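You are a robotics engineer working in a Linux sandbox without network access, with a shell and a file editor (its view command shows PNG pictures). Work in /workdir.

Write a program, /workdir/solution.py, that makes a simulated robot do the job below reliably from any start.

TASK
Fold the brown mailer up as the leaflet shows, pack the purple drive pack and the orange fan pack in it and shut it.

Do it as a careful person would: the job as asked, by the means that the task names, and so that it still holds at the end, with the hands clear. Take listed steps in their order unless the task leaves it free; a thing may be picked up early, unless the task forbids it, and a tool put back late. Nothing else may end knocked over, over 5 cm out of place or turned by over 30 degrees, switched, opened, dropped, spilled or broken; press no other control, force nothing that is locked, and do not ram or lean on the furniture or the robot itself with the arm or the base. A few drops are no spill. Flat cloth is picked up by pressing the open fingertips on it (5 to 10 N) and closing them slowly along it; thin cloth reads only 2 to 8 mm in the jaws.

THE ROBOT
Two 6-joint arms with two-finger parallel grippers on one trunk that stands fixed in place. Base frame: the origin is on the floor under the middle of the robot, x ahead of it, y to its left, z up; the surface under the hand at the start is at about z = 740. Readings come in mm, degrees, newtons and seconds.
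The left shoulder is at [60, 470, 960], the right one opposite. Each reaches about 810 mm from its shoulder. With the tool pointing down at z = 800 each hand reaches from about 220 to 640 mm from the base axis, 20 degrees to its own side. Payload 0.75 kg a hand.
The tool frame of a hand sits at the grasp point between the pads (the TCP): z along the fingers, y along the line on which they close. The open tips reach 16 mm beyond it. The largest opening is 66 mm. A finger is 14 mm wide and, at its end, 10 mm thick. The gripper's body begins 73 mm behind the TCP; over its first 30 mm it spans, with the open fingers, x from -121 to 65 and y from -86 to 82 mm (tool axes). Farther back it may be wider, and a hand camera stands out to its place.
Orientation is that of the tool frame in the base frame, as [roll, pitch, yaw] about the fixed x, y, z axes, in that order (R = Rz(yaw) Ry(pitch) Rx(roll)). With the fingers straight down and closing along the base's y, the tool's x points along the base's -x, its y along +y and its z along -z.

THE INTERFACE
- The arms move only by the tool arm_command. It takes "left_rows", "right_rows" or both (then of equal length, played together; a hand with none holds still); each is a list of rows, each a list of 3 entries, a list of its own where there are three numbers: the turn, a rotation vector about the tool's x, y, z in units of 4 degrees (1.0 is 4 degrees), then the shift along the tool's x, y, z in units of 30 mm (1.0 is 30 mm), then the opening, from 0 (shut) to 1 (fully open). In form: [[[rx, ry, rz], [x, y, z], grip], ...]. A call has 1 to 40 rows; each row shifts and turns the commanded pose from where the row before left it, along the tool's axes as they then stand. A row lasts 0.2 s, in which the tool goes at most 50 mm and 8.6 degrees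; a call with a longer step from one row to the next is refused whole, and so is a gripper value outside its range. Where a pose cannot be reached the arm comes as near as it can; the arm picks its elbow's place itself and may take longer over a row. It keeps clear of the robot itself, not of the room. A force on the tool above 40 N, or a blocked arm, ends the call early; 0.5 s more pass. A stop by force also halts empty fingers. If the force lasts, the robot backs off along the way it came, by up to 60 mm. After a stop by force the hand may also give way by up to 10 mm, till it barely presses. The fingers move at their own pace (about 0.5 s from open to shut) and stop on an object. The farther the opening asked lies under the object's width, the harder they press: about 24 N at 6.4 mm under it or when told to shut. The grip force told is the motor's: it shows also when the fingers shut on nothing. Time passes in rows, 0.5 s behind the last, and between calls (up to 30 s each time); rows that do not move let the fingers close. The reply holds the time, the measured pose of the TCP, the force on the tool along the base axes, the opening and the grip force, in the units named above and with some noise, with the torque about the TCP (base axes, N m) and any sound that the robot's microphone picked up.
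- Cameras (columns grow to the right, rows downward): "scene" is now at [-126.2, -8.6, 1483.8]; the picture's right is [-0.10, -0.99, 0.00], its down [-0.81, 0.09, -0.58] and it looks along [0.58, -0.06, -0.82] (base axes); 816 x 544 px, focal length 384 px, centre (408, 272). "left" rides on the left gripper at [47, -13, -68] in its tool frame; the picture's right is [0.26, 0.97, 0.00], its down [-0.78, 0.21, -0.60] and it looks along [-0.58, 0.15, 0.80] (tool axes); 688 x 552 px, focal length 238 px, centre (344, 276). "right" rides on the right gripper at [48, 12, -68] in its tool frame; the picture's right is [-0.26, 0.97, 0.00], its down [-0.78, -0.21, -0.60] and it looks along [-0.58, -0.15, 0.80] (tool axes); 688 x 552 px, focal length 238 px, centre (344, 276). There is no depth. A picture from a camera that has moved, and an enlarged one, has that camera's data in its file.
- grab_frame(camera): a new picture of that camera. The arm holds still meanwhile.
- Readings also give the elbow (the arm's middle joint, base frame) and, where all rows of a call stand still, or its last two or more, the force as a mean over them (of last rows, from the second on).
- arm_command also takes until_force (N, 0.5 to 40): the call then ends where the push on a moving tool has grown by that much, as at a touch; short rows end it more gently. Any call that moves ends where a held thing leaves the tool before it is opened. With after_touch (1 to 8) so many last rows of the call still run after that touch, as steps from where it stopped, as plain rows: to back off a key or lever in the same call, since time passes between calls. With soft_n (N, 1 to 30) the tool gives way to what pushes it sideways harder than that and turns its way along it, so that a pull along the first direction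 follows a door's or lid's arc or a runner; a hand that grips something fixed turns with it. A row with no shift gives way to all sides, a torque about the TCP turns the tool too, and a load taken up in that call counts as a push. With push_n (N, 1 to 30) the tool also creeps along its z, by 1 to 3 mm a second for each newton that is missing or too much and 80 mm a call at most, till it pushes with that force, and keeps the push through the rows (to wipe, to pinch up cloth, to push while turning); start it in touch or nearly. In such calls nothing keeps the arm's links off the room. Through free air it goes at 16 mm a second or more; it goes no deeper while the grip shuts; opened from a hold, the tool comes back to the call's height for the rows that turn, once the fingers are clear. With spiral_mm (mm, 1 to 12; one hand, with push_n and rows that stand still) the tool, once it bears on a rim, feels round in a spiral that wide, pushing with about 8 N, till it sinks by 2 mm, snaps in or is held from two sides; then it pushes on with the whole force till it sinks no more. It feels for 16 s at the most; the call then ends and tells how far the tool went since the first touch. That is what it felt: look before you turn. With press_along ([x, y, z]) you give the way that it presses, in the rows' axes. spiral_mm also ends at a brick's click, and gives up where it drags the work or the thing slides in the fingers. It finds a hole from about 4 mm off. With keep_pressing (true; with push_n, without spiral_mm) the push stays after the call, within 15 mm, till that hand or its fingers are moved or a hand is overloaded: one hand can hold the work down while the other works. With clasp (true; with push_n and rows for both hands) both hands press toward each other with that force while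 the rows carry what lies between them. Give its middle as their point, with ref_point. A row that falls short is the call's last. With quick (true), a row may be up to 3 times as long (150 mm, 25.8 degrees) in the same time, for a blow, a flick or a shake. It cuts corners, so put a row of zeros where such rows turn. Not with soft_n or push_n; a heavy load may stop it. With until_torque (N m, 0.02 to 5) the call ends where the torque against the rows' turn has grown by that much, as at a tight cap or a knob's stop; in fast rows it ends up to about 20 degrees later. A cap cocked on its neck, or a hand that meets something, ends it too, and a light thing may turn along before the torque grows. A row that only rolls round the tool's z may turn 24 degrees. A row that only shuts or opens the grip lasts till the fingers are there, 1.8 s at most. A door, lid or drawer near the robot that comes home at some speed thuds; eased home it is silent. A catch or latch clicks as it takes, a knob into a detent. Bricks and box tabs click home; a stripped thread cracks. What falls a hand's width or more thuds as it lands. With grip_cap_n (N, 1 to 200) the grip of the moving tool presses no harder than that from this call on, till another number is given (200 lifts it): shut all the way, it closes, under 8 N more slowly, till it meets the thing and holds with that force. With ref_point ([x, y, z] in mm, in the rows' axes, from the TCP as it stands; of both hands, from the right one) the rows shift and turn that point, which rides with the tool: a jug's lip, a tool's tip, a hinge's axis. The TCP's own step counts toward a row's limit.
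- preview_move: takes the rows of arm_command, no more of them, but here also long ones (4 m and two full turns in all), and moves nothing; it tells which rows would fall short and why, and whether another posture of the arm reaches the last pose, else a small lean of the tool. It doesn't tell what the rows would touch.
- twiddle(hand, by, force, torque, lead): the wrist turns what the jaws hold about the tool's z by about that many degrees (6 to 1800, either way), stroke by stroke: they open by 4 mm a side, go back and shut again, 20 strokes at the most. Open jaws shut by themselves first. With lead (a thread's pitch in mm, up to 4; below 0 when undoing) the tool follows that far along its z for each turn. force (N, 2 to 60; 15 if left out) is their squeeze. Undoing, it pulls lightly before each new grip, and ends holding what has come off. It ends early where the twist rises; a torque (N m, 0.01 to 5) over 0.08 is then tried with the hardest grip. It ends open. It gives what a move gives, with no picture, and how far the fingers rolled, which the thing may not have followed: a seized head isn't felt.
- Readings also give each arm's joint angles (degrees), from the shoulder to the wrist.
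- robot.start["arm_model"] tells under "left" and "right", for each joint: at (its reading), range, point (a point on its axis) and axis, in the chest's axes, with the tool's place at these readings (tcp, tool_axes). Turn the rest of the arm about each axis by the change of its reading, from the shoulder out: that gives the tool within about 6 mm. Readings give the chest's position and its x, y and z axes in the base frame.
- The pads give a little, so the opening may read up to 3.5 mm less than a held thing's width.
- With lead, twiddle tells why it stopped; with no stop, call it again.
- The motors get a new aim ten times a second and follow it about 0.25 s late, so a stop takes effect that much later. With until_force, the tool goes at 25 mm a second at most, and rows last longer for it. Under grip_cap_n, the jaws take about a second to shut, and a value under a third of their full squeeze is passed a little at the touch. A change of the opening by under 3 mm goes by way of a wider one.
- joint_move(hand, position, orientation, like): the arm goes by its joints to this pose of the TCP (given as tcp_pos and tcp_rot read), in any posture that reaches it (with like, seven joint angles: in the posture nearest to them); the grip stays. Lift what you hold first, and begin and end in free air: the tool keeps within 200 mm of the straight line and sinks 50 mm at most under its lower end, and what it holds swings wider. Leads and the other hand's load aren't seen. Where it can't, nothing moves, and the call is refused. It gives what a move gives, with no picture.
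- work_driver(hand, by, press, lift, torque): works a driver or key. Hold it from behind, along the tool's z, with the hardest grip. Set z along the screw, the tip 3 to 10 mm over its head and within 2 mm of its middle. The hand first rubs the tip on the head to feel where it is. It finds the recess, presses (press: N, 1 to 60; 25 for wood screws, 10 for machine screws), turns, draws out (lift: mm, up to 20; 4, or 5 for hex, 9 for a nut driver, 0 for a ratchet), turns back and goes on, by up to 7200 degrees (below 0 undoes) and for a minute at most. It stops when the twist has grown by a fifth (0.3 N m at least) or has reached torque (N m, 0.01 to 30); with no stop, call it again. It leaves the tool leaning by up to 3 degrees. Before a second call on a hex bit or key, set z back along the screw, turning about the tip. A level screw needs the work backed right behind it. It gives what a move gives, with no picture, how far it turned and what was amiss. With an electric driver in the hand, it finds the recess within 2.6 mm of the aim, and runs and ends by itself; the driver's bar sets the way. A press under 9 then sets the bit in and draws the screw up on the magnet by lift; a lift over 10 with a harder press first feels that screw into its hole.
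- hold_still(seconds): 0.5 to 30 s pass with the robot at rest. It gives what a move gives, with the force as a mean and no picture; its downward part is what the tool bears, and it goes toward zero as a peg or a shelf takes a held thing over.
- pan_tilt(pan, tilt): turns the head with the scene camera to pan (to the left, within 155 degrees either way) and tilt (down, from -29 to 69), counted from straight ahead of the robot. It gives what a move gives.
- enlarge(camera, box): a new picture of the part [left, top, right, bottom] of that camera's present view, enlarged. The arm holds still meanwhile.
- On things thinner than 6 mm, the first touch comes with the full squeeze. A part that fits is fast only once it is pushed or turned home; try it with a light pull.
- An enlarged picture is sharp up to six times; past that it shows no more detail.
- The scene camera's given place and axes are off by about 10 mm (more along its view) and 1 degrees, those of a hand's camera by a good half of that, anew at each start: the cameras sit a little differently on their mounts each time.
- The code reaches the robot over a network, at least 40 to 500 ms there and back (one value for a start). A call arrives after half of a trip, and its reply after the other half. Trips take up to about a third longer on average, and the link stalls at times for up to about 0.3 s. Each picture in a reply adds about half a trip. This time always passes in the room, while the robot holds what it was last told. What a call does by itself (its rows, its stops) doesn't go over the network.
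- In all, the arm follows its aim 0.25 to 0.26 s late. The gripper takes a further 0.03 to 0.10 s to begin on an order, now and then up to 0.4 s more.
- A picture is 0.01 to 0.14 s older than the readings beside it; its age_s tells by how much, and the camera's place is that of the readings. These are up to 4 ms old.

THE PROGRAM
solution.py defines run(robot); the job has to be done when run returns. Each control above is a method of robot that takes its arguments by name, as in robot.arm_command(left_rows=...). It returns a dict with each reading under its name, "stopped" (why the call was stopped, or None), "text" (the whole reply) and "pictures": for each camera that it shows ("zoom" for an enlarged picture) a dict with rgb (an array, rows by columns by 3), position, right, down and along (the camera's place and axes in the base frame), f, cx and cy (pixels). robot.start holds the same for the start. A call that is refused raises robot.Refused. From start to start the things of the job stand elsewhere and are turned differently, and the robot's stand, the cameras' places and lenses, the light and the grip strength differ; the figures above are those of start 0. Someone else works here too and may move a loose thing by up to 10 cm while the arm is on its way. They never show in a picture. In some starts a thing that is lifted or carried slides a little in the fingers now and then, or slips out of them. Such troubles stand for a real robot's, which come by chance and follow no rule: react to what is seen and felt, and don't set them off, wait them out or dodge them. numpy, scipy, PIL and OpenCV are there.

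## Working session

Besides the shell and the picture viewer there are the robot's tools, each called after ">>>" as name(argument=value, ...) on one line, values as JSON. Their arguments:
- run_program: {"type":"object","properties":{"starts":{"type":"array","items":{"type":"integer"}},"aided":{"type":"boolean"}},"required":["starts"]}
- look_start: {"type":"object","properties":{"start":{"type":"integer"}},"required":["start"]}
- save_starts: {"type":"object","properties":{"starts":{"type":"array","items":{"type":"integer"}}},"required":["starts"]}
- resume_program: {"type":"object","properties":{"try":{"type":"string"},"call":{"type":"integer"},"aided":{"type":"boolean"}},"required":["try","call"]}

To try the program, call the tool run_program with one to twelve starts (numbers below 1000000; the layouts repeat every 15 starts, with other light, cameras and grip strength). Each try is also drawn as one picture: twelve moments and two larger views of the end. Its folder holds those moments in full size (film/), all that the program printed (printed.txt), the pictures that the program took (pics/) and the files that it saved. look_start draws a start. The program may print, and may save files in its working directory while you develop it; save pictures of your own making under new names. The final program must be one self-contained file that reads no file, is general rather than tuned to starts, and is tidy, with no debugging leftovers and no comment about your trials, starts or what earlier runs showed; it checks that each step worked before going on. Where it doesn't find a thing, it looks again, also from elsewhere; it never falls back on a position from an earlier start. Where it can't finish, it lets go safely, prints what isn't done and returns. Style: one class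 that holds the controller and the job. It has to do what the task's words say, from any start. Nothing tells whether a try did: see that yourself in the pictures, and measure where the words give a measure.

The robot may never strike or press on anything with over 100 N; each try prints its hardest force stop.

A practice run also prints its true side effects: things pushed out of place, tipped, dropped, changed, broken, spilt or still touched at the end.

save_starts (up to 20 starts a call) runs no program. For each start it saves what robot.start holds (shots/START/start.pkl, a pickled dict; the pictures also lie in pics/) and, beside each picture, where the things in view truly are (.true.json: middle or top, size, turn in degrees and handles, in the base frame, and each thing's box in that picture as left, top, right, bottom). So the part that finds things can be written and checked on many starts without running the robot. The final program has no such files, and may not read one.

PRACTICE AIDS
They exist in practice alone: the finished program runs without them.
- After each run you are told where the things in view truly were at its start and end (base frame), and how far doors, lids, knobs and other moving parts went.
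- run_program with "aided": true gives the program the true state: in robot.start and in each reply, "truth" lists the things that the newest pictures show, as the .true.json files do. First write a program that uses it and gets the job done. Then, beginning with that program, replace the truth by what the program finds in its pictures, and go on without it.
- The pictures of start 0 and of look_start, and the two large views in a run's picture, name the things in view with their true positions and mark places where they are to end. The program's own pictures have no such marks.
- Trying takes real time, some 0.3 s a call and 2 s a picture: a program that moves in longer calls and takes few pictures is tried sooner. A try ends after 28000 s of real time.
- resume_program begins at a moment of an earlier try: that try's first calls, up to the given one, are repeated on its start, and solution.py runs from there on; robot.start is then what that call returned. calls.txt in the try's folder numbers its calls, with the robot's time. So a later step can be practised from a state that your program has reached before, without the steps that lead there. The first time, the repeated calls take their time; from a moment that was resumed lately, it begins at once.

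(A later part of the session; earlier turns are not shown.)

```bash
cd /workdir; ls -la . src dev; wc -l src/*
```

```text
.:
total 108
drwxr-xr-x  8 agent agent  4096 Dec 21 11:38 .
drwxr-xr-x 22 root  root   4096 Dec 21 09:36 ..
drwxr-xr-x  2 agent agent  4096 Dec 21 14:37 dev
drwxr-xr-x  2 agent agent  4096 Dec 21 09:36 pics
drwxr-xr-x 63 agent agent  4096 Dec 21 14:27 runs
drwxr-xr-x 17 agent agent  4096 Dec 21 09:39 shots
-rw-r--r--  1 agent agent 63559 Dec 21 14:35 solution.py
drwxr-xr-x  2 agent agent  4096 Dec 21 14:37 src
drwxr-xr-x  3 agent agent  4096 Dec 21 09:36 start0

dev:
total 128
drwxr-xr-x 2 agent agent  4096 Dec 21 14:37 .
drwxr-xr-x 8 agent agent  4096 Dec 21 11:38 ..
-rw-r--r-- 1 agent agent  2103 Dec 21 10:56 collect.py
-rw-r--r-- 1 agent agent  3351 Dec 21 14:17 dry.py
-rw-r--r-- 1 agent agent  2016 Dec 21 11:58 geo.py
-rw-r--r-- 1 agent agent  5553 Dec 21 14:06 harness.py
-rw-r--r-- 1 agent agent  1071 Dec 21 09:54 id.py
-rw-r--r-- 1 agent agent  1569 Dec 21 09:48 kin.py
-rw-r--r-- 1 agent agent   268 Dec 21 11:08 last.sh
-rw-r--r-- 1 agent agent  1523 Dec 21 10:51 lay.py
-rw-r--r-- 1 agent agent   252 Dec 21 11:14 layouts.txt
-rw-r--r-- 1 agent agent  4902 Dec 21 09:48 lib0.py
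-rw-r--r-- 1 agent agent 10384 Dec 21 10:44 lib1.py
-rw-r--r-- 1 agent agent   258 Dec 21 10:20 mk.sh
-rw-r--r-- 1 agent agent   472 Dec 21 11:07 mk2.sh
-rw-r--r-- 1 agent agent   552 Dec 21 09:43 mont.py
-rw-r--r-- 1 agent agent  1333 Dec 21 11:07 off.py
-rw-r--r-- 1 agent agent  1829 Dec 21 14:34 reach.py
-rw-r--r-- 1 agent agent   210 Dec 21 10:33 rect.py
-rw-r--r-- 1 agent agent   407 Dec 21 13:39 refit.py
-rw-r--r-- 1 agent agent   994 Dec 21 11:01 t1.py
-rw-r--r-- 1 agent agent  1076 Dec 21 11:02 t2.py
-rw-r--r-- 1 agent agent  1383 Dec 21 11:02 t3.py
-rw-r--r-- 1 agent agent  1202 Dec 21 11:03 t4.py
-rw-r--r-- 1 agent agent   587 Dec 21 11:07 t5.py
-rw-r--r-- 1 agent agent   706 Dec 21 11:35 t6.py
-rw-r--r-- 1 agent agent  1125 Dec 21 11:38 t7.py
-rw-r--r-- 1 agent agent  1320 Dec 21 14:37 t8.py

src:
total 104
drwxr-xr-x 2 agent agent  4096 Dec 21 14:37 .
drwxr-xr-x 8 agent agent  4096 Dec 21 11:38 ..
-rw-r--r-- 1 agent agent  4716 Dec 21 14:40 a_head.py
-rw-r--r-- 1 agent agent  1959 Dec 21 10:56 b_kin.py
-rw-r--r-- 1 agent agent  3792 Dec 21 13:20 c_model.py
-rw-r--r-- 1 agent agent 11640 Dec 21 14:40 d_vision.py
-rw-r--r-- 1 agent agent 10393 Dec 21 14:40 e_find.py
-rw-r--r-- 1 agent agent 12933 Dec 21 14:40 f_move.py
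-rw-r--r-- 1 agent agent  1884 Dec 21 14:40 g_job.py
-rw-r--r-- 1 agent agent  8102 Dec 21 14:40 g_plan.py
-rw-r--r-- 1 agent agent  8621 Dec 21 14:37 h_fold.py
-rw-r--r-- 1 agent agent  6712 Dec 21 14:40 h_pack.py
-rw-r--r-- 1 agent agent  4800 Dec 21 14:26 i_shut.py
  115 src/a_head.py
   37 src/b_kin.py
   74 src/c_model.py
  201 src/d_vision.py
  193 src/e_find.py
  241 src/f_move.py
   41 src/g_job.py
  134 src/g_plan.py
  144 src/h_fold.py
  133 src/h_pack.py
   87 src/i_shut.py
 1400 total
```

```bash
cd /workdir; cat src/a_head.py src/b_*.py src/c_*.py
```

```text
"""Fold a roll-end mailer from its flat blank, pack two packs in it and shut it.

Places are in the mailer's frame unless said otherwise: the origin lies on the table under the middle of its
floor, u points to the lid, v to the left and z up. A hand's place is that of its fingertips. Units: mm, degrees, N.
"""
from contextlib import suppress

import cv2
import numpy as np
from scipy.optimize import least_squares
from scipy.spatial.transform import Rotation

HANDS = ('left', 'right')
SIDE = {'left': 1, 'right': -1}
OTHER = {'left': 'right', 'right': 'left'}
TABLE = 740.0
TIP = 16.0
JAWS = 66.0
U, V, Z = np.eye(3)
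CELL = 3.0
BENCH_X, BENCH_Y = np.arange(150, 780, CELL), np.arange(-540, 540, CELL)
PACKS = {'orange': (50.0, 50.0, 17.0), 'purple': (105.0, 38.0, 16.0)}
STOWED = {'orange': -55.0, 'purple': 28.5}

# Joints from the shoulder out: limits, and how far the motors' aim must lead for weight, friction and each N m.
# The second rows count for each metre that the wrist stands out from the shoulder.
LOW = np.array([-174, -103, 3, -174, -104, -174.0])
HIGH = np.array([174, 69, 177, 174, 125, 174.0])
SAG = np.array([[0, 0, -0.38, 0, 0, 0], [0, -2.9, 0, 0, 0, 0]])
FRICTION = np.array([[0.18, 0.47, 0.45, 0.2, 0.28, 0.22], [0, 1.3, 0, 0, 0, 0]])
GIVE = np.array([0.2, 0.28, 0.23, 1.1, 0.5, 1.1])

# Where each unknown lies in the estimator's state.
POSE, FOLDS, HEAD = slice(0, 3), slice(3, 19), slice(19, 25)
OFFSET = {'left': slice(25, 31), 'right': slice(31, 37)}
PLAY = {'left': slice(37, 43), 'right': slice(43, 49)}
MOUNT = {'left': slice(49, 55), 'right': slice(55, 61)}


def vec(*values):
    return np.array(values, float)


def sin(a):
    return np.sin(np.radians(a))


def cos(a):
    return np.cos(np.radians(a))


def turn(axis, angle=None):
    """Rotation about an axis, or by a rotation vector."""
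    return Rotation.from_rotvec(np.multiply(axis, 1.0 if angle is None else angle), degrees=True).as_matrix()


def rotvec(rotation):
    return Rotation.from_matrix(rotation).as_rotvec(degrees=True)


def down(azimuth, tilt, roll=0):
    """Fingers down, their tips swung toward the azimuth; at roll 0 they close level, with the camera below."""
    return turn(Z, azimuth) @ turn(V, 180 - tilt) @ turn(Z, roll)


def across(hand, lean, tilt):
    """Fingers down and closing along v, with the hand leaning out to its side and tilted toward the robot."""
    return turn(U, -SIDE[hand] * lean) @ down(0, tilt, 180)


def blank():
    """The panels as they lie flat: parent, the way that each points, and its outline from hinge end to hinge end."""
    def both(half):
        return half + [(u, -v) for u, v in half[::-1]]

    panels = {
        'floor': (None, U, both([(-48.5, 95.7), (48.5, 95.7)])),
        'front': ('floor', -U, both([(-48.5, 93.5), (-104.3, 93.5), (-104.3, 11), (-96.5, 7.8), (-93.3, 0.1)])),
        'back': ('floor', U, both([(48.5, 93.5), (104.4, 93.5)])),
        'lid': ('back', U, both([(104.4, 87.5), (199.1, 87.5)])),
        'tuck': ('lid', U, both([(199.1, 83), (229, 83), (237.3, 81.4), (244.2, 76.8), (248.7, 69.8), (250.3, 61.5)]))}
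    ear = [(50.3, 93.5), (50.3, 133.8), (54, 137.3), (86, 137.3), (101, 112.2), (102.8, 93.5)]
    for hand, s in SIDE.items():
        for name, parent, outline in (
                ('front ear', 'front', [(-u, v) for u, v in ear]),
                ('back ear', 'back', ear),
                ('outer', 'floor', [(-49.1, 95.7), (-49.1, 151.7), (49.1, 151.7), (49.1, 95.7)]),
                ('top', hand + ' outer', [(-46.2, 151.7), (-46, 156.4), (46, 156.4), (46.2, 151.7)]),
                ('inner', hand + ' top', [(-46, 156.4), (-43.1, 210.4), (-10, 210.4), (-8.5, 212.3), (8.5, 212.3),
                                          (10, 210.4), (43.1, 210.4), (46, 156.4)]),
                ('wing', 'lid', [(106, 87.5), (109, 98.5), (116, 110), (127, 121.3), (146, 134.4), (177.5, 134.4),
                                 (194, 87.5)])):
            panels[f'{hand} {name}'] = (parent, s * V, [(u, s * v) for u, v in outline])
    return panels


class Failed(Exception):
    """A step that did not work."""


class MailerJob:
    """Sees, moves and does the job."""

    def __init__(self, robot):
        self.robot = robot
        self.reading = dict(robot.start)
        self.random = np.random.default_rng(0)
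        self.sent, self.aim, self.load, self.grip, self.packs = {}, {}, {}, {}, {}
        self.held, self.trim = dict.fromkeys(HANDS), dict.fromkeys(HANDS, 0.0)
        self.holder, self.clicks = None, 0
        self.build_model()
        self.start_estimate()
        self.take_readings()
        for hand in HANDS:
            self.grip[hand] = min(self.reading[hand + '_gripper_width'], JAWS)

    # ---------------------------------------------------------------- arm geometry

    @staticmethod
    def forward(hand, q):
        """TCP, tool axes, and a point and an axis of each joint, in the base frame."""
        s = SIDE[hand]
        p, R, points, axes = vec(60, 470 * s, 960), np.eye(3), [], []
        for axis, angle, link in ((-s * Z, q[0], (0, 0, 0)), (V, q[1], (59.55, 0, 300)), (V, q[2] - 90, (300, 0, 0)),
                                  (-s * U, q[3], (0, 0, 0)), (V, q[4], (0, 0, 0)), (-s * U, q[5], (199.8, 0, 0))):
            points.append(p)
            axes.append(R @ axis)
            R = R @ turn(axis, angle)
            p = p + R @ link
        return p, np.c_[-R[:, 2], R[:, 1], R[:, 0]], np.array(points), np.array(axes)

    @staticmethod
    def inverse(hand, p, R):
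        """Joint angles for a pose of the TCP, or None beyond the reach."""
        s = SIDE[hand]
        w = p - 199.8 * R[:, 2] - (60, 470 * s, 960)
        d, upper, fore = np.linalg.norm(w), np.hypot(59.55, 300), 300
        if d >= upper + fore:
            return None
        waist, rise, a, b = np.degrees([np.arctan2(w[1], w[0]), np.arcsin(w[2] / d),
                                        np.arccos((upper ** 2 + d * d - fore ** 2) / (2 * upper * d)),
                                        np.arccos((fore ** 2 + d * d - upper ** 2) / (2 * fore * d))])
        shoulder = 90 - rise - a - np.degrees(np.arctan2(59.55, 300))
        wrist = (turn(Z, waist) @ turn(V, b - rise)).T @ np.c_[R[:, 2], R[:, 1], -R[:, 0]]
        e = Rotation.from_matrix(wrist).as_euler('XYX', degrees=True)
        return vec(-s * waist, shoulder, b - rise + 90 - shoulder, -s * e[0], e[1], -s * e[2])

    def read_pose(self, hand):
        return vec(*self.reading[hand + '_tcp_pos']), Rotation.from_euler('xyz', self.reading[hand + '_tcp_rot'], degrees=True).as_matrix()

    def joints(self, hand):
        return self.inverse(hand, *self.read_pose(hand))

    # ---------------------------------------------------------------- the mailer's model

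    def build_model(self):
        """Hinges, convex outlines, and points along all edges and creases."""
        self.panels = blank()
        self.names = list(self.panels)
        self.hinges, self.hulls, rows = [], [], []
        self.carries = np.eye(len(self.names), dtype=bool)
        outlines = [np.float32(panel[2]) for panel in self.panels.values()]
        for k, (parent, way, _) in enumerate(self.panels.values()):
            line = outlines[k]
            self.hinges.append((vec(*line[0], 1), np.cross(way, Z)))
            if parent:
                self.carries[:, k] |= self.carries[:, self.names.index(parent)]
            hull = cv2.convexHull(line)[:, 0].astype(float)
            along = np.roll(hull, -1, 0) - hull
            normals = np.c_[along[:, 1], -along[:, 0]] / np.linalg.norm(along, axis=1)[:, None]
            self.hulls.append((normals, (normals * hull).sum(1)))
            sense = np.sign(cv2.contourArea(line, oriented=True))
            for i, (a, b) in enumerate(zip(line, np.roll(line, -1, 0))):
                length = np.linalg.norm(b - a)
                tangent = sense * (b - a) / length
                n = int(length / 4)
                for point in a + np.outer((np.arange(n) + 0.5) / max(n, 1), b - a):
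                    crease = i == len(line) - 1
                    shared = any(cv2.pointPolygonTest(o, point.tolist(), True) > -0.3
                                 for j, o in enumerate(outlines) if j != k)
                    if parent and (crease or not shared):
                        rows.append((k, crease, *point, 1, *tangent, 0))
        rows = np.array(rows, float)
        self.owner, self.crease = rows[:, 0].astype(int), rows[:, 1] > 0
        self.flat, self.tangents = rows[:, 2:5], rows[:, 5:8]
        grid = np.mgrid[-105:255:10, -215:216:10, 1:2].reshape(3, -1).T
        owner, index = np.nonzero([(grid[:, :2] @ normals.T <= limits).all(1) for normals, limits in self.hulls])
        self.skin = np.r_[self.owner[::2], owner], np.r_[self.flat[::2], grid[index]]

    def index(self, name):
        return 2 + self.names.index(name)

    def angle(self, name):
        return self.x[self.index(name)]

    def placed(self, x):
        """Rotation and shift that take each panel from the flat blank to the base frame."""
        Rs, ts = [turn(Z, x[2])], [vec(x[0], x[1], TABLE)]
        for k in range(1, len(self.names)):
            j = self.names.index(self.panels[self.names[k]][0])
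            point, axis = self.hinges[k]
            R = turn(axis, x[2 + k])
            Rs.append(Rs[j] @ R)
            ts.append(ts[j] + Rs[j] @ (point - R @ point))
        return np.array(Rs), np.array(ts)

    def hits(self, Rs, ts, eye, points):
        """For each ray from the eye and each panel: how far beyond the ray's point it is met, or inf."""
        result = np.full((len(points), len(Rs)), np.inf)
        reach = np.linalg.norm(points - eye, axis=1)
        for k, (normals, limits) in enumerate(self.hulls):
            origin, rays = Rs[k].T @ (eye - ts[k]), (points - eye) @ Rs[k]
            share = (1 - origin[2]) / (rays[:, 2] + 1e-12)
            inside = ((origin[:2] + share[:, None] * rays[:, :2]) @ normals.T <= limits + 0.7).all(1) & (share > 0)
            result[inside, k] = ((share - 1) * reach)[inside]
        return result

    def panel(self, name, folds):
        """A panel's rotation and shift in the mailer's frame, with some folds at given angles."""
        x = self.x.copy()
        x[POSE] = 0
        for fold, angle in folds.items():
            x[self.index(fold)] = angle
        Rs, ts = self.placed(x)
        k = self.names.index(name)
        return Rs[k], ts[k] - TABLE * Z
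```

```bash
cd /workdir; cat src/d_vision.py src/e_find.py
```

```text
    # ---------------------------------------------------------------- seeing

    def start_estimate(self):
        """The mailer's pose and folds, and the errors of cameras and joints, are estimated together."""
        self.x, self.slack, spread = np.zeros((3, 61))
        spread[HEAD] = 8, 8, 14, 1, 1, 1
        self.mounts, self.white = {}, {}
        for hand in HANDS:
            spread[OFFSET[hand]] = 1, 1, 1, 2, 2, 2
            spread[MOUNT[hand]] = 4, 4, 7, 0.6, 0.6, 0.6
            p, R = self.read_pose(hand)
            eye, axes = self.given_camera(self.reading['pictures'][hand])
            self.mounts[hand] = R.T @ (eye - p), R.T @ axes
        self.P = np.diag(spread ** 2)

    def doubt(self, where, spread, value=None):
        """Widen the estimate of some unknowns; with a value, start them afresh."""
        i = np.arange(len(self.x))[where]
        if value is not None:
            self.x[i] = value
            self.P[i, :] = self.P[:, i] = 0
        self.P[i, i] += np.square(spread)

    @staticmethod
    def given_camera(picture):
        axes = np.c_[picture['right'], picture['down'], picture['along']]
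        return vec(*picture['position']), Rotation.from_matrix(axes).as_matrix()

    def camera(self, view, x):
        """The camera's true place and axes, and the twist by which each unknown moves it."""
        spin, shift = np.zeros((len(x), 3)), np.zeros((len(x), 3))
        name = view['camera']
        if name == 'scene':
            own, (eye, axes) = HEAD, self.given_camera(view)
        else:
            own = MOUNT[name]
            p, R, points, joints = self.forward(name, view['joints'] + x[OFFSET[name]] + x[PLAY[name]])
            eye, axes = p + R @ self.mounts[name][0], R @ self.mounts[name][1]
            spin[OFFSET[name]] = spin[PLAY[name]] = np.radians(joints)
            shift[OFFSET[name]] = shift[PLAY[name]] = np.cross(points, np.radians(joints))
        eye = eye + axes @ x[own][:3]
        spin[own][3:] = np.radians(axes.T)
        shift[own] = np.r_[axes.T, np.cross(eye, np.radians(axes.T))]
        return eye, axes @ turn(x[own][3:]), spin, shift

    @staticmethod
    def project(view, eye, axes, points):
        local = (points - eye) @ axes
        depth = np.maximum(local[..., 2], 1)
        return view['f'] * local[..., :2] / depth[..., None] + (view['cx'] - 0.5, view['cy'] - 0.5), depth

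    @staticmethod
    def sample(image, pixels):
        return cv2.remap(image, np.float32(pixels), None, cv2.INTER_LINEAR, borderMode=cv2.BORDER_CONSTANT)

    def prepare(self, picture, camera):
        """Adds the packs' outlines, and layers of brownness, log brightness and freedom from the robot and the packs."""
        view = dict(picture, camera=camera, joints=self.joints(camera) if camera in HANDS else None, blobs={})
        rgb = cv2.GaussianBlur(np.float32(picture['rgb']), (0, 0), 0.8) + 8
        light, hues = np.log(rgb.mean(2)), -np.diff(np.log(rgb), axis=2)
        hues -= self.white.setdefault(camera, np.median(hues[light > np.percentile(light, 80)], 0))
        red, yellow = hues[..., 0], hues[..., 1]
        brown = red + yellow
        hidden = np.uint8((light < np.percentile(light, 95) - 1.15) & (cv2.blur(brown, (5, 5)) < 0.25))
        hidden = cv2.morphologyEx(hidden, cv2.MORPH_OPEN, np.ones((7, 7)))
        for name, mask in (('purple', (yellow < -0.17) & (red > 0.04)), ('orange', (red > 0.32) & (yellow > 0.22))):
            mask = cv2.morphologyEx(np.uint8(mask), cv2.MORPH_OPEN, np.ones((2, 2)), anchor=(0, 0))
            mask = np.roll(mask, (1, 1), (0, 1))
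            count, parts = cv2.connectedComponents(cv2.dilate(mask, np.ones((7, 7))))
            sizes = np.bincount((parts * mask).ravel(), minlength=count)[1:]
            view['blobs'][name] = [cv2.convexHull(cv2.findNonZero(np.uint8(parts == k + 1) * mask))[:, 0]
                                   for k in np.argsort(-sizes)[:4] if sizes[k] > 40]
            for hull in view['blobs'][name][:1]:
                cv2.fillConvexPoly(hidden, hull, 1)
        view['layers'] = np.dstack([brown, light, 1 - np.float32(cv2.dilate(hidden, np.ones((5, 5))))])
        return view

    def edges(self, view, x):
        """The model's edge points that the camera should see, and how they move in the picture with the unknowns."""
        Rs, ts = self.placed(x)
        eye, axes, spin, shift = self.camera(view, x)
        R = Rs[self.owner]
        points = np.einsum('nij,nj->ni', R, self.flat) + ts[self.owner]
        rays = (points - eye) / np.linalg.norm(points - eye, axis=1)[:, None]
        facing = (R[:, :, 2] * rays).sum(1)
        points = points - R[:, :, 2] * np.clip(facing / 0.15, -1, 1)[:, None]
        tangents = np.einsum('nij,nj->ni', R, self.tangents)
        across = np.cross(tangents, rays)
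        slant = np.linalg.norm(across, axis=1)
        across *= (np.sign((across * np.cross(tangents, R[:, :, 2])).sum(1)) / (slant + 1e-9))[:, None]
        pixels, depth = self.project(view, eye, axes, points)
        height, width = view['rgb'].shape[:2]
        keep = (depth > 25) & (slant > 0.3) & (np.abs(pixels - (width / 2, height / 2)) < (width / 2 - 4, height / 2 - 4)).all(1)
        keep &= ~self.crease | (np.abs(x[2 + self.owner]) > 30)
        keep = np.flatnonzero(keep)
        keep = keep[self.hits(Rs, ts, eye, points[keep]).min(1) > -4]
        points, pixels, depth, across, owner = points[keep], pixels[keep], depth[keep], across[keep], self.owner[keep]
        behind = self.hits(Rs, ts, eye, points + 3 * across).min(1)
        along = self.project(view, eye, axes, points + tangents[keep])[0] - pixels
        along /= np.linalg.norm(along, axis=1)[:, None]
        normals = along[:, ::-1] * (1, -1)
        normals *= np.sign((normals * (self.project(view, eye, axes, points + across)[0] - pixels)).sum(1))[:, None]
        centred = (pixels - (view['cx'] - 0.5, view['cy'] - 0.5)) / view['f']
        slope = np.c_[normals, -(normals * centred).sum(1)] @ axes.T * (view['f'] / depth)[:, None]
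        spin, shift = -spin, -shift
        shift[:2] = U, V
        pivots = np.array([ts[0]] + [Rs[k] @ self.hinges[k][0] + ts[k] for k in range(1, len(Rs))])
        spin[2:19] = np.radians([Z] + [Rs[k] @ self.hinges[k][1] for k in range(1, len(Rs))])
        shift[2:19] = np.cross(pivots, spin[2:19])
        jacobian = slope @ shift.T + np.cross(points, slope) @ spin.T
        jacobian[:, 2:19] *= self.carries[:, owner].T
        slit = (np.abs(behind) < 5) & (np.abs(x[2 + owner]) < 10) & ~self.crease[keep]
        return dict(pixels=pixels, normals=normals, along=along, jacobian=jacobian, owner=owner, keep=keep,
                    outline=np.isinf(behind), scale=view['f'] / depth, weight=slant[keep] * ~slit)

    def strengths(self, view, edges, reach):
        """How much the picture looks like each edge, pixel by pixel across it, and where it can be seen."""
        steps = np.arange(-reach - 4, reach + 5)
        lines = edges['pixels'][:, None] + steps[:, None] * edges['normals'][:, None]
        profile = np.mean([self.sample(view['layers'], lines + k * edges['along'][:, None]) for k in (-2, 0, 2)], 0)

        def at(*offsets):
            return np.mean([profile[:, 4 + k:4 + k + 2 * reach + 1] for k in offsets], 0)

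        inner, outer = at(-3, -2, -1), at(1, 2, 3)
        step = inner - outer
        free = at(-4, -2, 0, 2, 4)[..., 2] > 0.98
        outline = np.clip(step[..., 0] / 0.26, 0, 1.3) * (step[..., 0] < 0.65)
        line = np.minimum(at(-4, -3)[..., 1], at(3, 4)[..., 1]) - at(-1, 0, 1)[..., 1]
        inside = np.tanh(np.maximum(np.abs(step[..., 1]), 1.5 * line) / 0.2) * 0.9
        return np.where(edges['outline'][:, None], outline, inside) * free, free

    def support(self, view, x, slack=1.5):
        """For each panel, how much of its edge the picture bears out, and how much of it is in view."""
        edges = self.edges(view, x)
        if len(edges['owner']) < 2:
            return np.zeros((2, len(self.names)))
        strength, free = self.strengths(view, edges, 8)
        near = np.exp(-0.5 * (np.arange(-8, 9) / (1 + slack * edges['scale'][:, None])) ** 2)
        seen = edges['weight'] * free[:, 8] * np.where(edges['outline'], 1, 0.6)
        found = np.minimum(strength * near, 1).max(1)
        return np.array([np.bincount(edges['owner'], w, len(self.names)) for w in (found * seen, seen)])

    def fit(self, view, least=0.5):
        """Updates the estimate from one picture if at least this share of the edges in view is found in it."""
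        x, P = self.x.copy(), self.P
        edges = self.edges(view, x)
        if len(edges['owner']) < 15:
            return False
        x += self.search(view, edges)
        for slack in (3.0, 2.0, 1.4, 1.0, 1.0):
            edges = self.edges(view, x)
            if len(edges['owner']) < 15:
                return False
            strength, free = self.strengths(view, edges, 12)
            width = 0.8 + slack * edges['scale']
            steps = np.arange(-12, 13)
            vote = strength ** 4 * np.exp(-0.5 * (steps / width[:, None]) ** 2)
            vote *= np.abs(steps - steps[vote.argmax(1)][:, None]) <= 2
            sure = vote.max(1) / (vote.max(1) + 0.08) * edges['weight']
            peak = strength ** 4 * (vote > 0)
            miss = (peak * steps).sum(1) / (peak.sum(1) + 1e-9)
            weight = sure / (1 + np.where(edges['outline'], 1.0, 2.5) * edges['scale']) ** 2
            H = edges['jacobian']
            gain = np.linalg.solve(np.eye(len(x)) + P @ (H.T * weight) @ H, P)
            x = self.x + gain @ (H.T * weight) @ (miss + H @ (x - self.x))
        found, seen = self.support(view, x).sum(1)
        if found < least * (seen + 4):
            return False
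        self.x, self.P = x, (gain + gain.T) / 2
        return True

    def search(self, view, edges):
        """A coarse step of the unknowns that lays the edges on the picture's, by sampling the likely ones."""
        values, vectors = np.linalg.eigh(self.P)
        root = vectors * np.sqrt(np.maximum(values, 0))
        modes, sizes, back = np.linalg.svd(edges['jacobian'] @ root, full_matrices=False)
        n = max(1, min(10, int((sizes > 0.7 * np.sqrt(len(modes))).sum())))
        moves = modes[:, :n] * sizes[:n]
        reach = int(np.clip(3 * np.linalg.norm(moves, axis=1).max(), 8, 90))
        strength, free = self.strengths(view, edges, reach)
        strength = np.float32(np.where(free, np.minimum(strength, 1), 0.25))
        weight = edges['weight'] * np.where(edges['outline'], 1, 0.5)
        mean, spread, rows = np.zeros(n), 1.3 * np.eye(n), np.arange(len(moves))
        for blur in np.geomspace(max(reach / 10, 2), 1.5, 7):
            size = 2 * int(blur) + 1
            soft = cv2.GaussianBlur(cv2.dilate(strength, np.ones((1, size))), (2 * size + 1, 1), blur / 2)
            tries = np.vstack([mean, mean + self.random.standard_normal((700, n)) @ spread])
            cells = np.clip(np.rint(tries @ moves.T).astype(int) + reach, 0, 2 * reach)
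            order = np.argsort(1.5 * (tries ** 2).sum(1) - soft[rows, cells] @ weight)
            best = tries[order[:30]]
            mean = best[:10].mean(0)
            spread = 1.2 * np.linalg.cholesky(np.cov(best.T).reshape(n, n) + 1e-4 * np.eye(n)).T
        return root @ back[:n].T @ mean

    def expect(self, folds, spread=8.0, slack=3.0):
        """Starts the estimate of some folds afresh; slack is how much they may change between two looks."""
        where = [self.index(name) for name in folds]
        self.doubt(where, spread, list(folds.values()))
        self.slack[where] = slack

    def picture(self, camera, middle=None, radius=None):
        """A new picture; of the part round a point (base frame) if one is given."""
        if middle is None:
            return self.prepare(self.call('grab_frame', camera=camera)['pictures'][camera], camera)
        whole = self.whole_scene if camera == 'scene' else self.picture(camera)
        height, width = whole['rgb'].shape[:2]
        pixel, depth = self.project(whole, *self.camera(whole, self.x)[:2], middle)
        half = min(whole['f'] * radius / depth, height / 2) * vec(width / height, 1)
        pixel = np.clip(pixel, half, (width, height) - half)
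        box = [int(round(k)) for k in (*(pixel - half), *(pixel + half))]
        return self.prepare(self.call('enlarge', camera=camera, box=box)['pictures']['zoom'], camera)

    def view_of_mailer(self, camera):
        if camera in HANDS:
            self.doubt(PLAY[camera], (0.15, 0.2, 0.2, 0.3, 0.3, 0.4), 0)
            return self.picture(camera)
        origin, axes = self.frame()
        return self.picture(camera, origin + axes @ vec(60, 0, 20), 190)

    def loosen(self, scale):
        """Allows for the mailer having shifted, and its folds having given, since the last look."""
        self.doubt(POSE, scale * vec(4, 4, 2))
        self.doubt(FOLDS, min(scale, 1.5) * self.slack[FOLDS])

    def look(self, hand):
        """Brings the estimate up to date with a hand's camera, before that hand touches the mailer."""
        view = self.view_of_mailer(hand)
        self.loosen(0.4)
        if not self.fit(view, 0.7):
            before = self.x[:2].copy()
            self.gauge()
            if np.linalg.norm(self.x[:2] - before) > 20:
                raise Failed('the mailer was not where it had been')
            self.fit(view, 0.55)

    def gauge(self, *folds):
        """Brings the estimate up to date with the head camera; the named folds may stand at any angle."""
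        for scale in (1, 4, None):
            if scale is None:
                self.find_mailer(folds)
            view = self.view_of_mailer('scene')
            self.loosen(scale or 1)
            fitted = self.fit(view, 0.7)
            if any([self.scan(view, name) for name in folds]) or not fitted:
                fitted = self.fit(view, 0.6 if scale is None else 0.7)
            if fitted:
                return
        raise Failed('the mailer does not look as it should')

    def scan(self, view, name):
        """Tries a fold at all angles, and starts it afresh where the picture bears it out clearly better."""
        def score(angle):
            x = self.x.copy()
            x[self.index(name)] = angle
            found, seen = self.support(view, x, 2.0).sum(1)
            return found - 0.5 * seen

        angles = np.arange(-40 if name == 'lid' else 0, 150, 4.0)
        scores = np.array([score(angle) for angle in angles])
        best = angles[scores.argmax()]
        better = scores.max() > score(self.angle(name)) + 2.5 and abs(best - self.angle(name)) > 4
        if better:
            self.expect({name: best}, 3)
        return better

    def top_view(self, view, image, xs, ys, height):
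        points = np.dstack([*np.meshgrid(xs, ys), np.full((len(ys), len(xs)), TABLE + height)])
        return self.sample(image, self.project(view, *self.camera(view, self.x)[:2], points)[0])

    def match_outline(self, view, yaws):
        """Lays the mailer's outline on the picture in all places and these turns; returns the best score and pose."""
        xs, ys = np.arange(-100, 950, 3.0), np.arange(-690, 690, 3.0)
        layers = self.top_view(view, view['layers'], xs, ys, 1)
        free = layers[..., 2] > 0.9
        bench = free & (np.abs(xs - 450) < 200) & (np.abs(ys) < 330)[:, None]
        table = np.percentile(layers[..., 0][bench], 25) if bench.any() else 0
        brown = np.float32(np.clip((layers[..., 0] - table - 0.17) / 0.12, -1, 1) * free)
        eye, x, best = self.camera(view, self.x)[0], self.x.copy(), (-1, None)
        for x[2] in yaws:
            shape = np.zeros((191, 191), np.float32)
            for R, t, (_, _, outline) in zip(*self.placed(x), self.panels.values()):
                rays = np.c_[outline, np.ones(len(outline))] @ R.T + t - eye
                shadow = (eye + rays * (TABLE + 1 - eye[2]) / rays[:, 2:])[:, :2]
                cv2.fillPoly(shape, [np.int32(np.rint((shadow - x[:2]) / 3 + 95))], 1)
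            shape = 2 * shape - cv2.dilate(shape, np.ones((17, 17)))
            _, score, _, (i, j) = cv2.minMaxLoc(cv2.matchTemplate(brown, shape / np.abs(shape).sum(), cv2.TM_CCORR))
            if score > best[0]:
                best = score, (xs[i + 95], ys[j + 95], x[2])
        return best

    def find_mailer(self, folds=()):
        """Searches the whole bench for the mailer, with the head turned other ways if need be."""
        yaws = np.arange(-60, 61, 3) if self.x[FOLDS].any() else np.arange(-180, 180, 3)
        for head in (None, (0, 50), (15, 56), (-15, 56), (0, 54)):
            if head:
                self.call('pan_tilt', pan=head[0], tilt=head[1])
                self.doubt(HEAD, (1, 1, 1, 0.2, 0.2, 0.2))
            self.whole_scene = self.picture('scene')
            score, pose = self.match_outline(self.whole_scene, yaws)
            if score > 0.35:
                self.doubt(POSE, (20, 20, 4), pose)
                self.doubt([self.index(name) for name in folds], 15)
                self.fit(self.whole_scene, 0.4)
                if self.fit(self.view_of_mailer('scene'), 0.5):
                    return
        raise Failed('the mailer was not found')

    def fit_fingertips(self, view):
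        """Fixes a hand camera on its mount by the upper corners of the open fingertips."""
        hand = view['camera']
        own = MOUNT[hand]

        def corners(error):
            eye, axes = self.mounts[hand]
            half = self.reading[hand + '_gripper_width'] / 2
            return self.project(view, eye + axes @ error[:3], axes @ turn(error[3:]),
                                np.array([(8.7, -half, TIP), (8.7, half, TIP)]))[0]

        light = view['layers'][..., 1]
        dark = cv2.morphologyEx(np.uint8(light < np.percentile(light, 95) - 1.0), cv2.MORPH_OPEN, np.ones((2, 2)))
        parts = cv2.connectedComponents(dark)[1]
        expected, seen = corners(self.x[own]), []
        for pixel, inward in zip(expected, (1, -1)):
            rows, columns = np.nonzero(np.isin(parts, [k for k in np.unique(parts[-1]) if k]))
            points = np.c_[columns, rows]
            points = points[(np.abs(points - pixel) < (65, 55)).all(1)]
            if len(points) < 50:
                return False
            lead = points @ (0.6 * inward, -1)
            seen.append(points[lead > lead.max() - 1].mean(0) + (0.3 * inward - 0.5, -0.8))
        H = np.zeros((4, len(self.x)))
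        H[:, own] = np.transpose([(corners(self.x[own] + step) - expected).ravel() for step in np.eye(6)])
        miss, spread = (seen - expected).ravel(), H @ self.P @ H.T + np.eye(4)
        if miss @ np.linalg.solve(spread, miss) > 30:
            return False
        gain = self.P @ H.T @ np.linalg.inv(spread)
        self.x, self.P = self.x + gain @ miss, self.P - gain @ H @ self.P
        return True

    def fit_outline(self, view, hull, size, placing, guesses):
        """Lays a pack on a coloured patch, which may be partly hidden; returns the misfit (mm) and the unknowns.

        placing turns the unknowns into the pack's middle and axes in the base frame.
        """
        eye, axes = self.camera(view, self.x)[:2]
        corners = (np.mgrid[0:2, 0:2, 0:2].reshape(3, -1).T - 0.5) * size
        ways = np.array([cos(np.arange(0, 360, 7.5)), sin(np.arange(0, 360, 7.5))])
        extent = (hull @ ways).max(0) + 0.5

        def misses(unknowns):
            middle, R = placing(unknowns)
            pixels, depth = self.project(view, eye, axes, middle + corners @ R.T)
            miss = (extent - (pixels @ ways).max(0)) * depth.mean() / view['f']
            return np.where(miss > 0, miss, -1.5 * np.log1p(np.abs(miss) / 1.5))

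        best = min((least_squares(misses, guess, max_nfev=25) for guess in guesses), key=lambda result: result.cost)
        return np.sqrt(np.mean(best.fun ** 2)), best.x

    def spot(self, view, name):
        """Where a pack lies, as x, y and yaw in the base frame, if this picture shows it."""
        size, (eye, axes) = PACKS[name], self.camera(view, self.x)[:2]
        found = [(1.8 + 0.8 * np.linalg.norm(eye - self.frame()[0]) / view['f'], None)]
        for hull in view['blobs'][name]:
            rays = np.c_[(hull - (view['cx'] - 0.5, view['cy'] - 0.5)) / view['f'], np.ones(len(hull))] @ axes.T
            if rays[:, 2].max() < -0.1:
                middle, sides, yaw = cv2.minAreaRect(np.float32(eye + rays * (TABLE + 12 - eye[2]) / rays[:, 2:])[:, :2].copy())
                if 0.4 < sides[0] * sides[1] / (size[0] * size[1]) < 2.5 and 170 < middle[0] < 780 and abs(middle[1]) < 560:
                    found.append(self.fit_outline(view, hull, size, lambda k: (vec(*k[:2], TABLE + 1 + size[2] / 2), turn(Z, k[2])),
                                                  [(*middle, yaw + k) for k in (0, 45, 90)]))
        return min(found, key=lambda option: option[0])[1]

    def find_pack(self, name):
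        """Looks for a pack with the head camera, and then from above with the hands' cameras."""
        self.whole_scene = self.picture('scene')
        rough = self.spot(self.whole_scene, name)
        for near in (rough, self.packs.get(name), self.x):
            place = None if near is None else self.spot(self.picture('scene', vec(*near[:2], TABLE), 130), name)
            if place is not None:
                return place
        if rough is not None:
            return rough
        origin, axes = self.frame()
        for hand, s in SIDE.items():
            for x, y, azimuth, tilt in ((400, 260, -90, 0), (500, 200, -30, 30), (340, 60, -60, 0)):
                self.travel(hand, (vec(x, s * y, TABLE + 230) - origin) @ axes, axes.T @ down(s * azimuth, tilt), over=230)
                place = self.spot(self.picture(hand), name)
                if place is not None:
                    break
            self.park(hand, 230)
            if place is not None:
                return place
        raise Failed(f'the {name} pack was not found')
```

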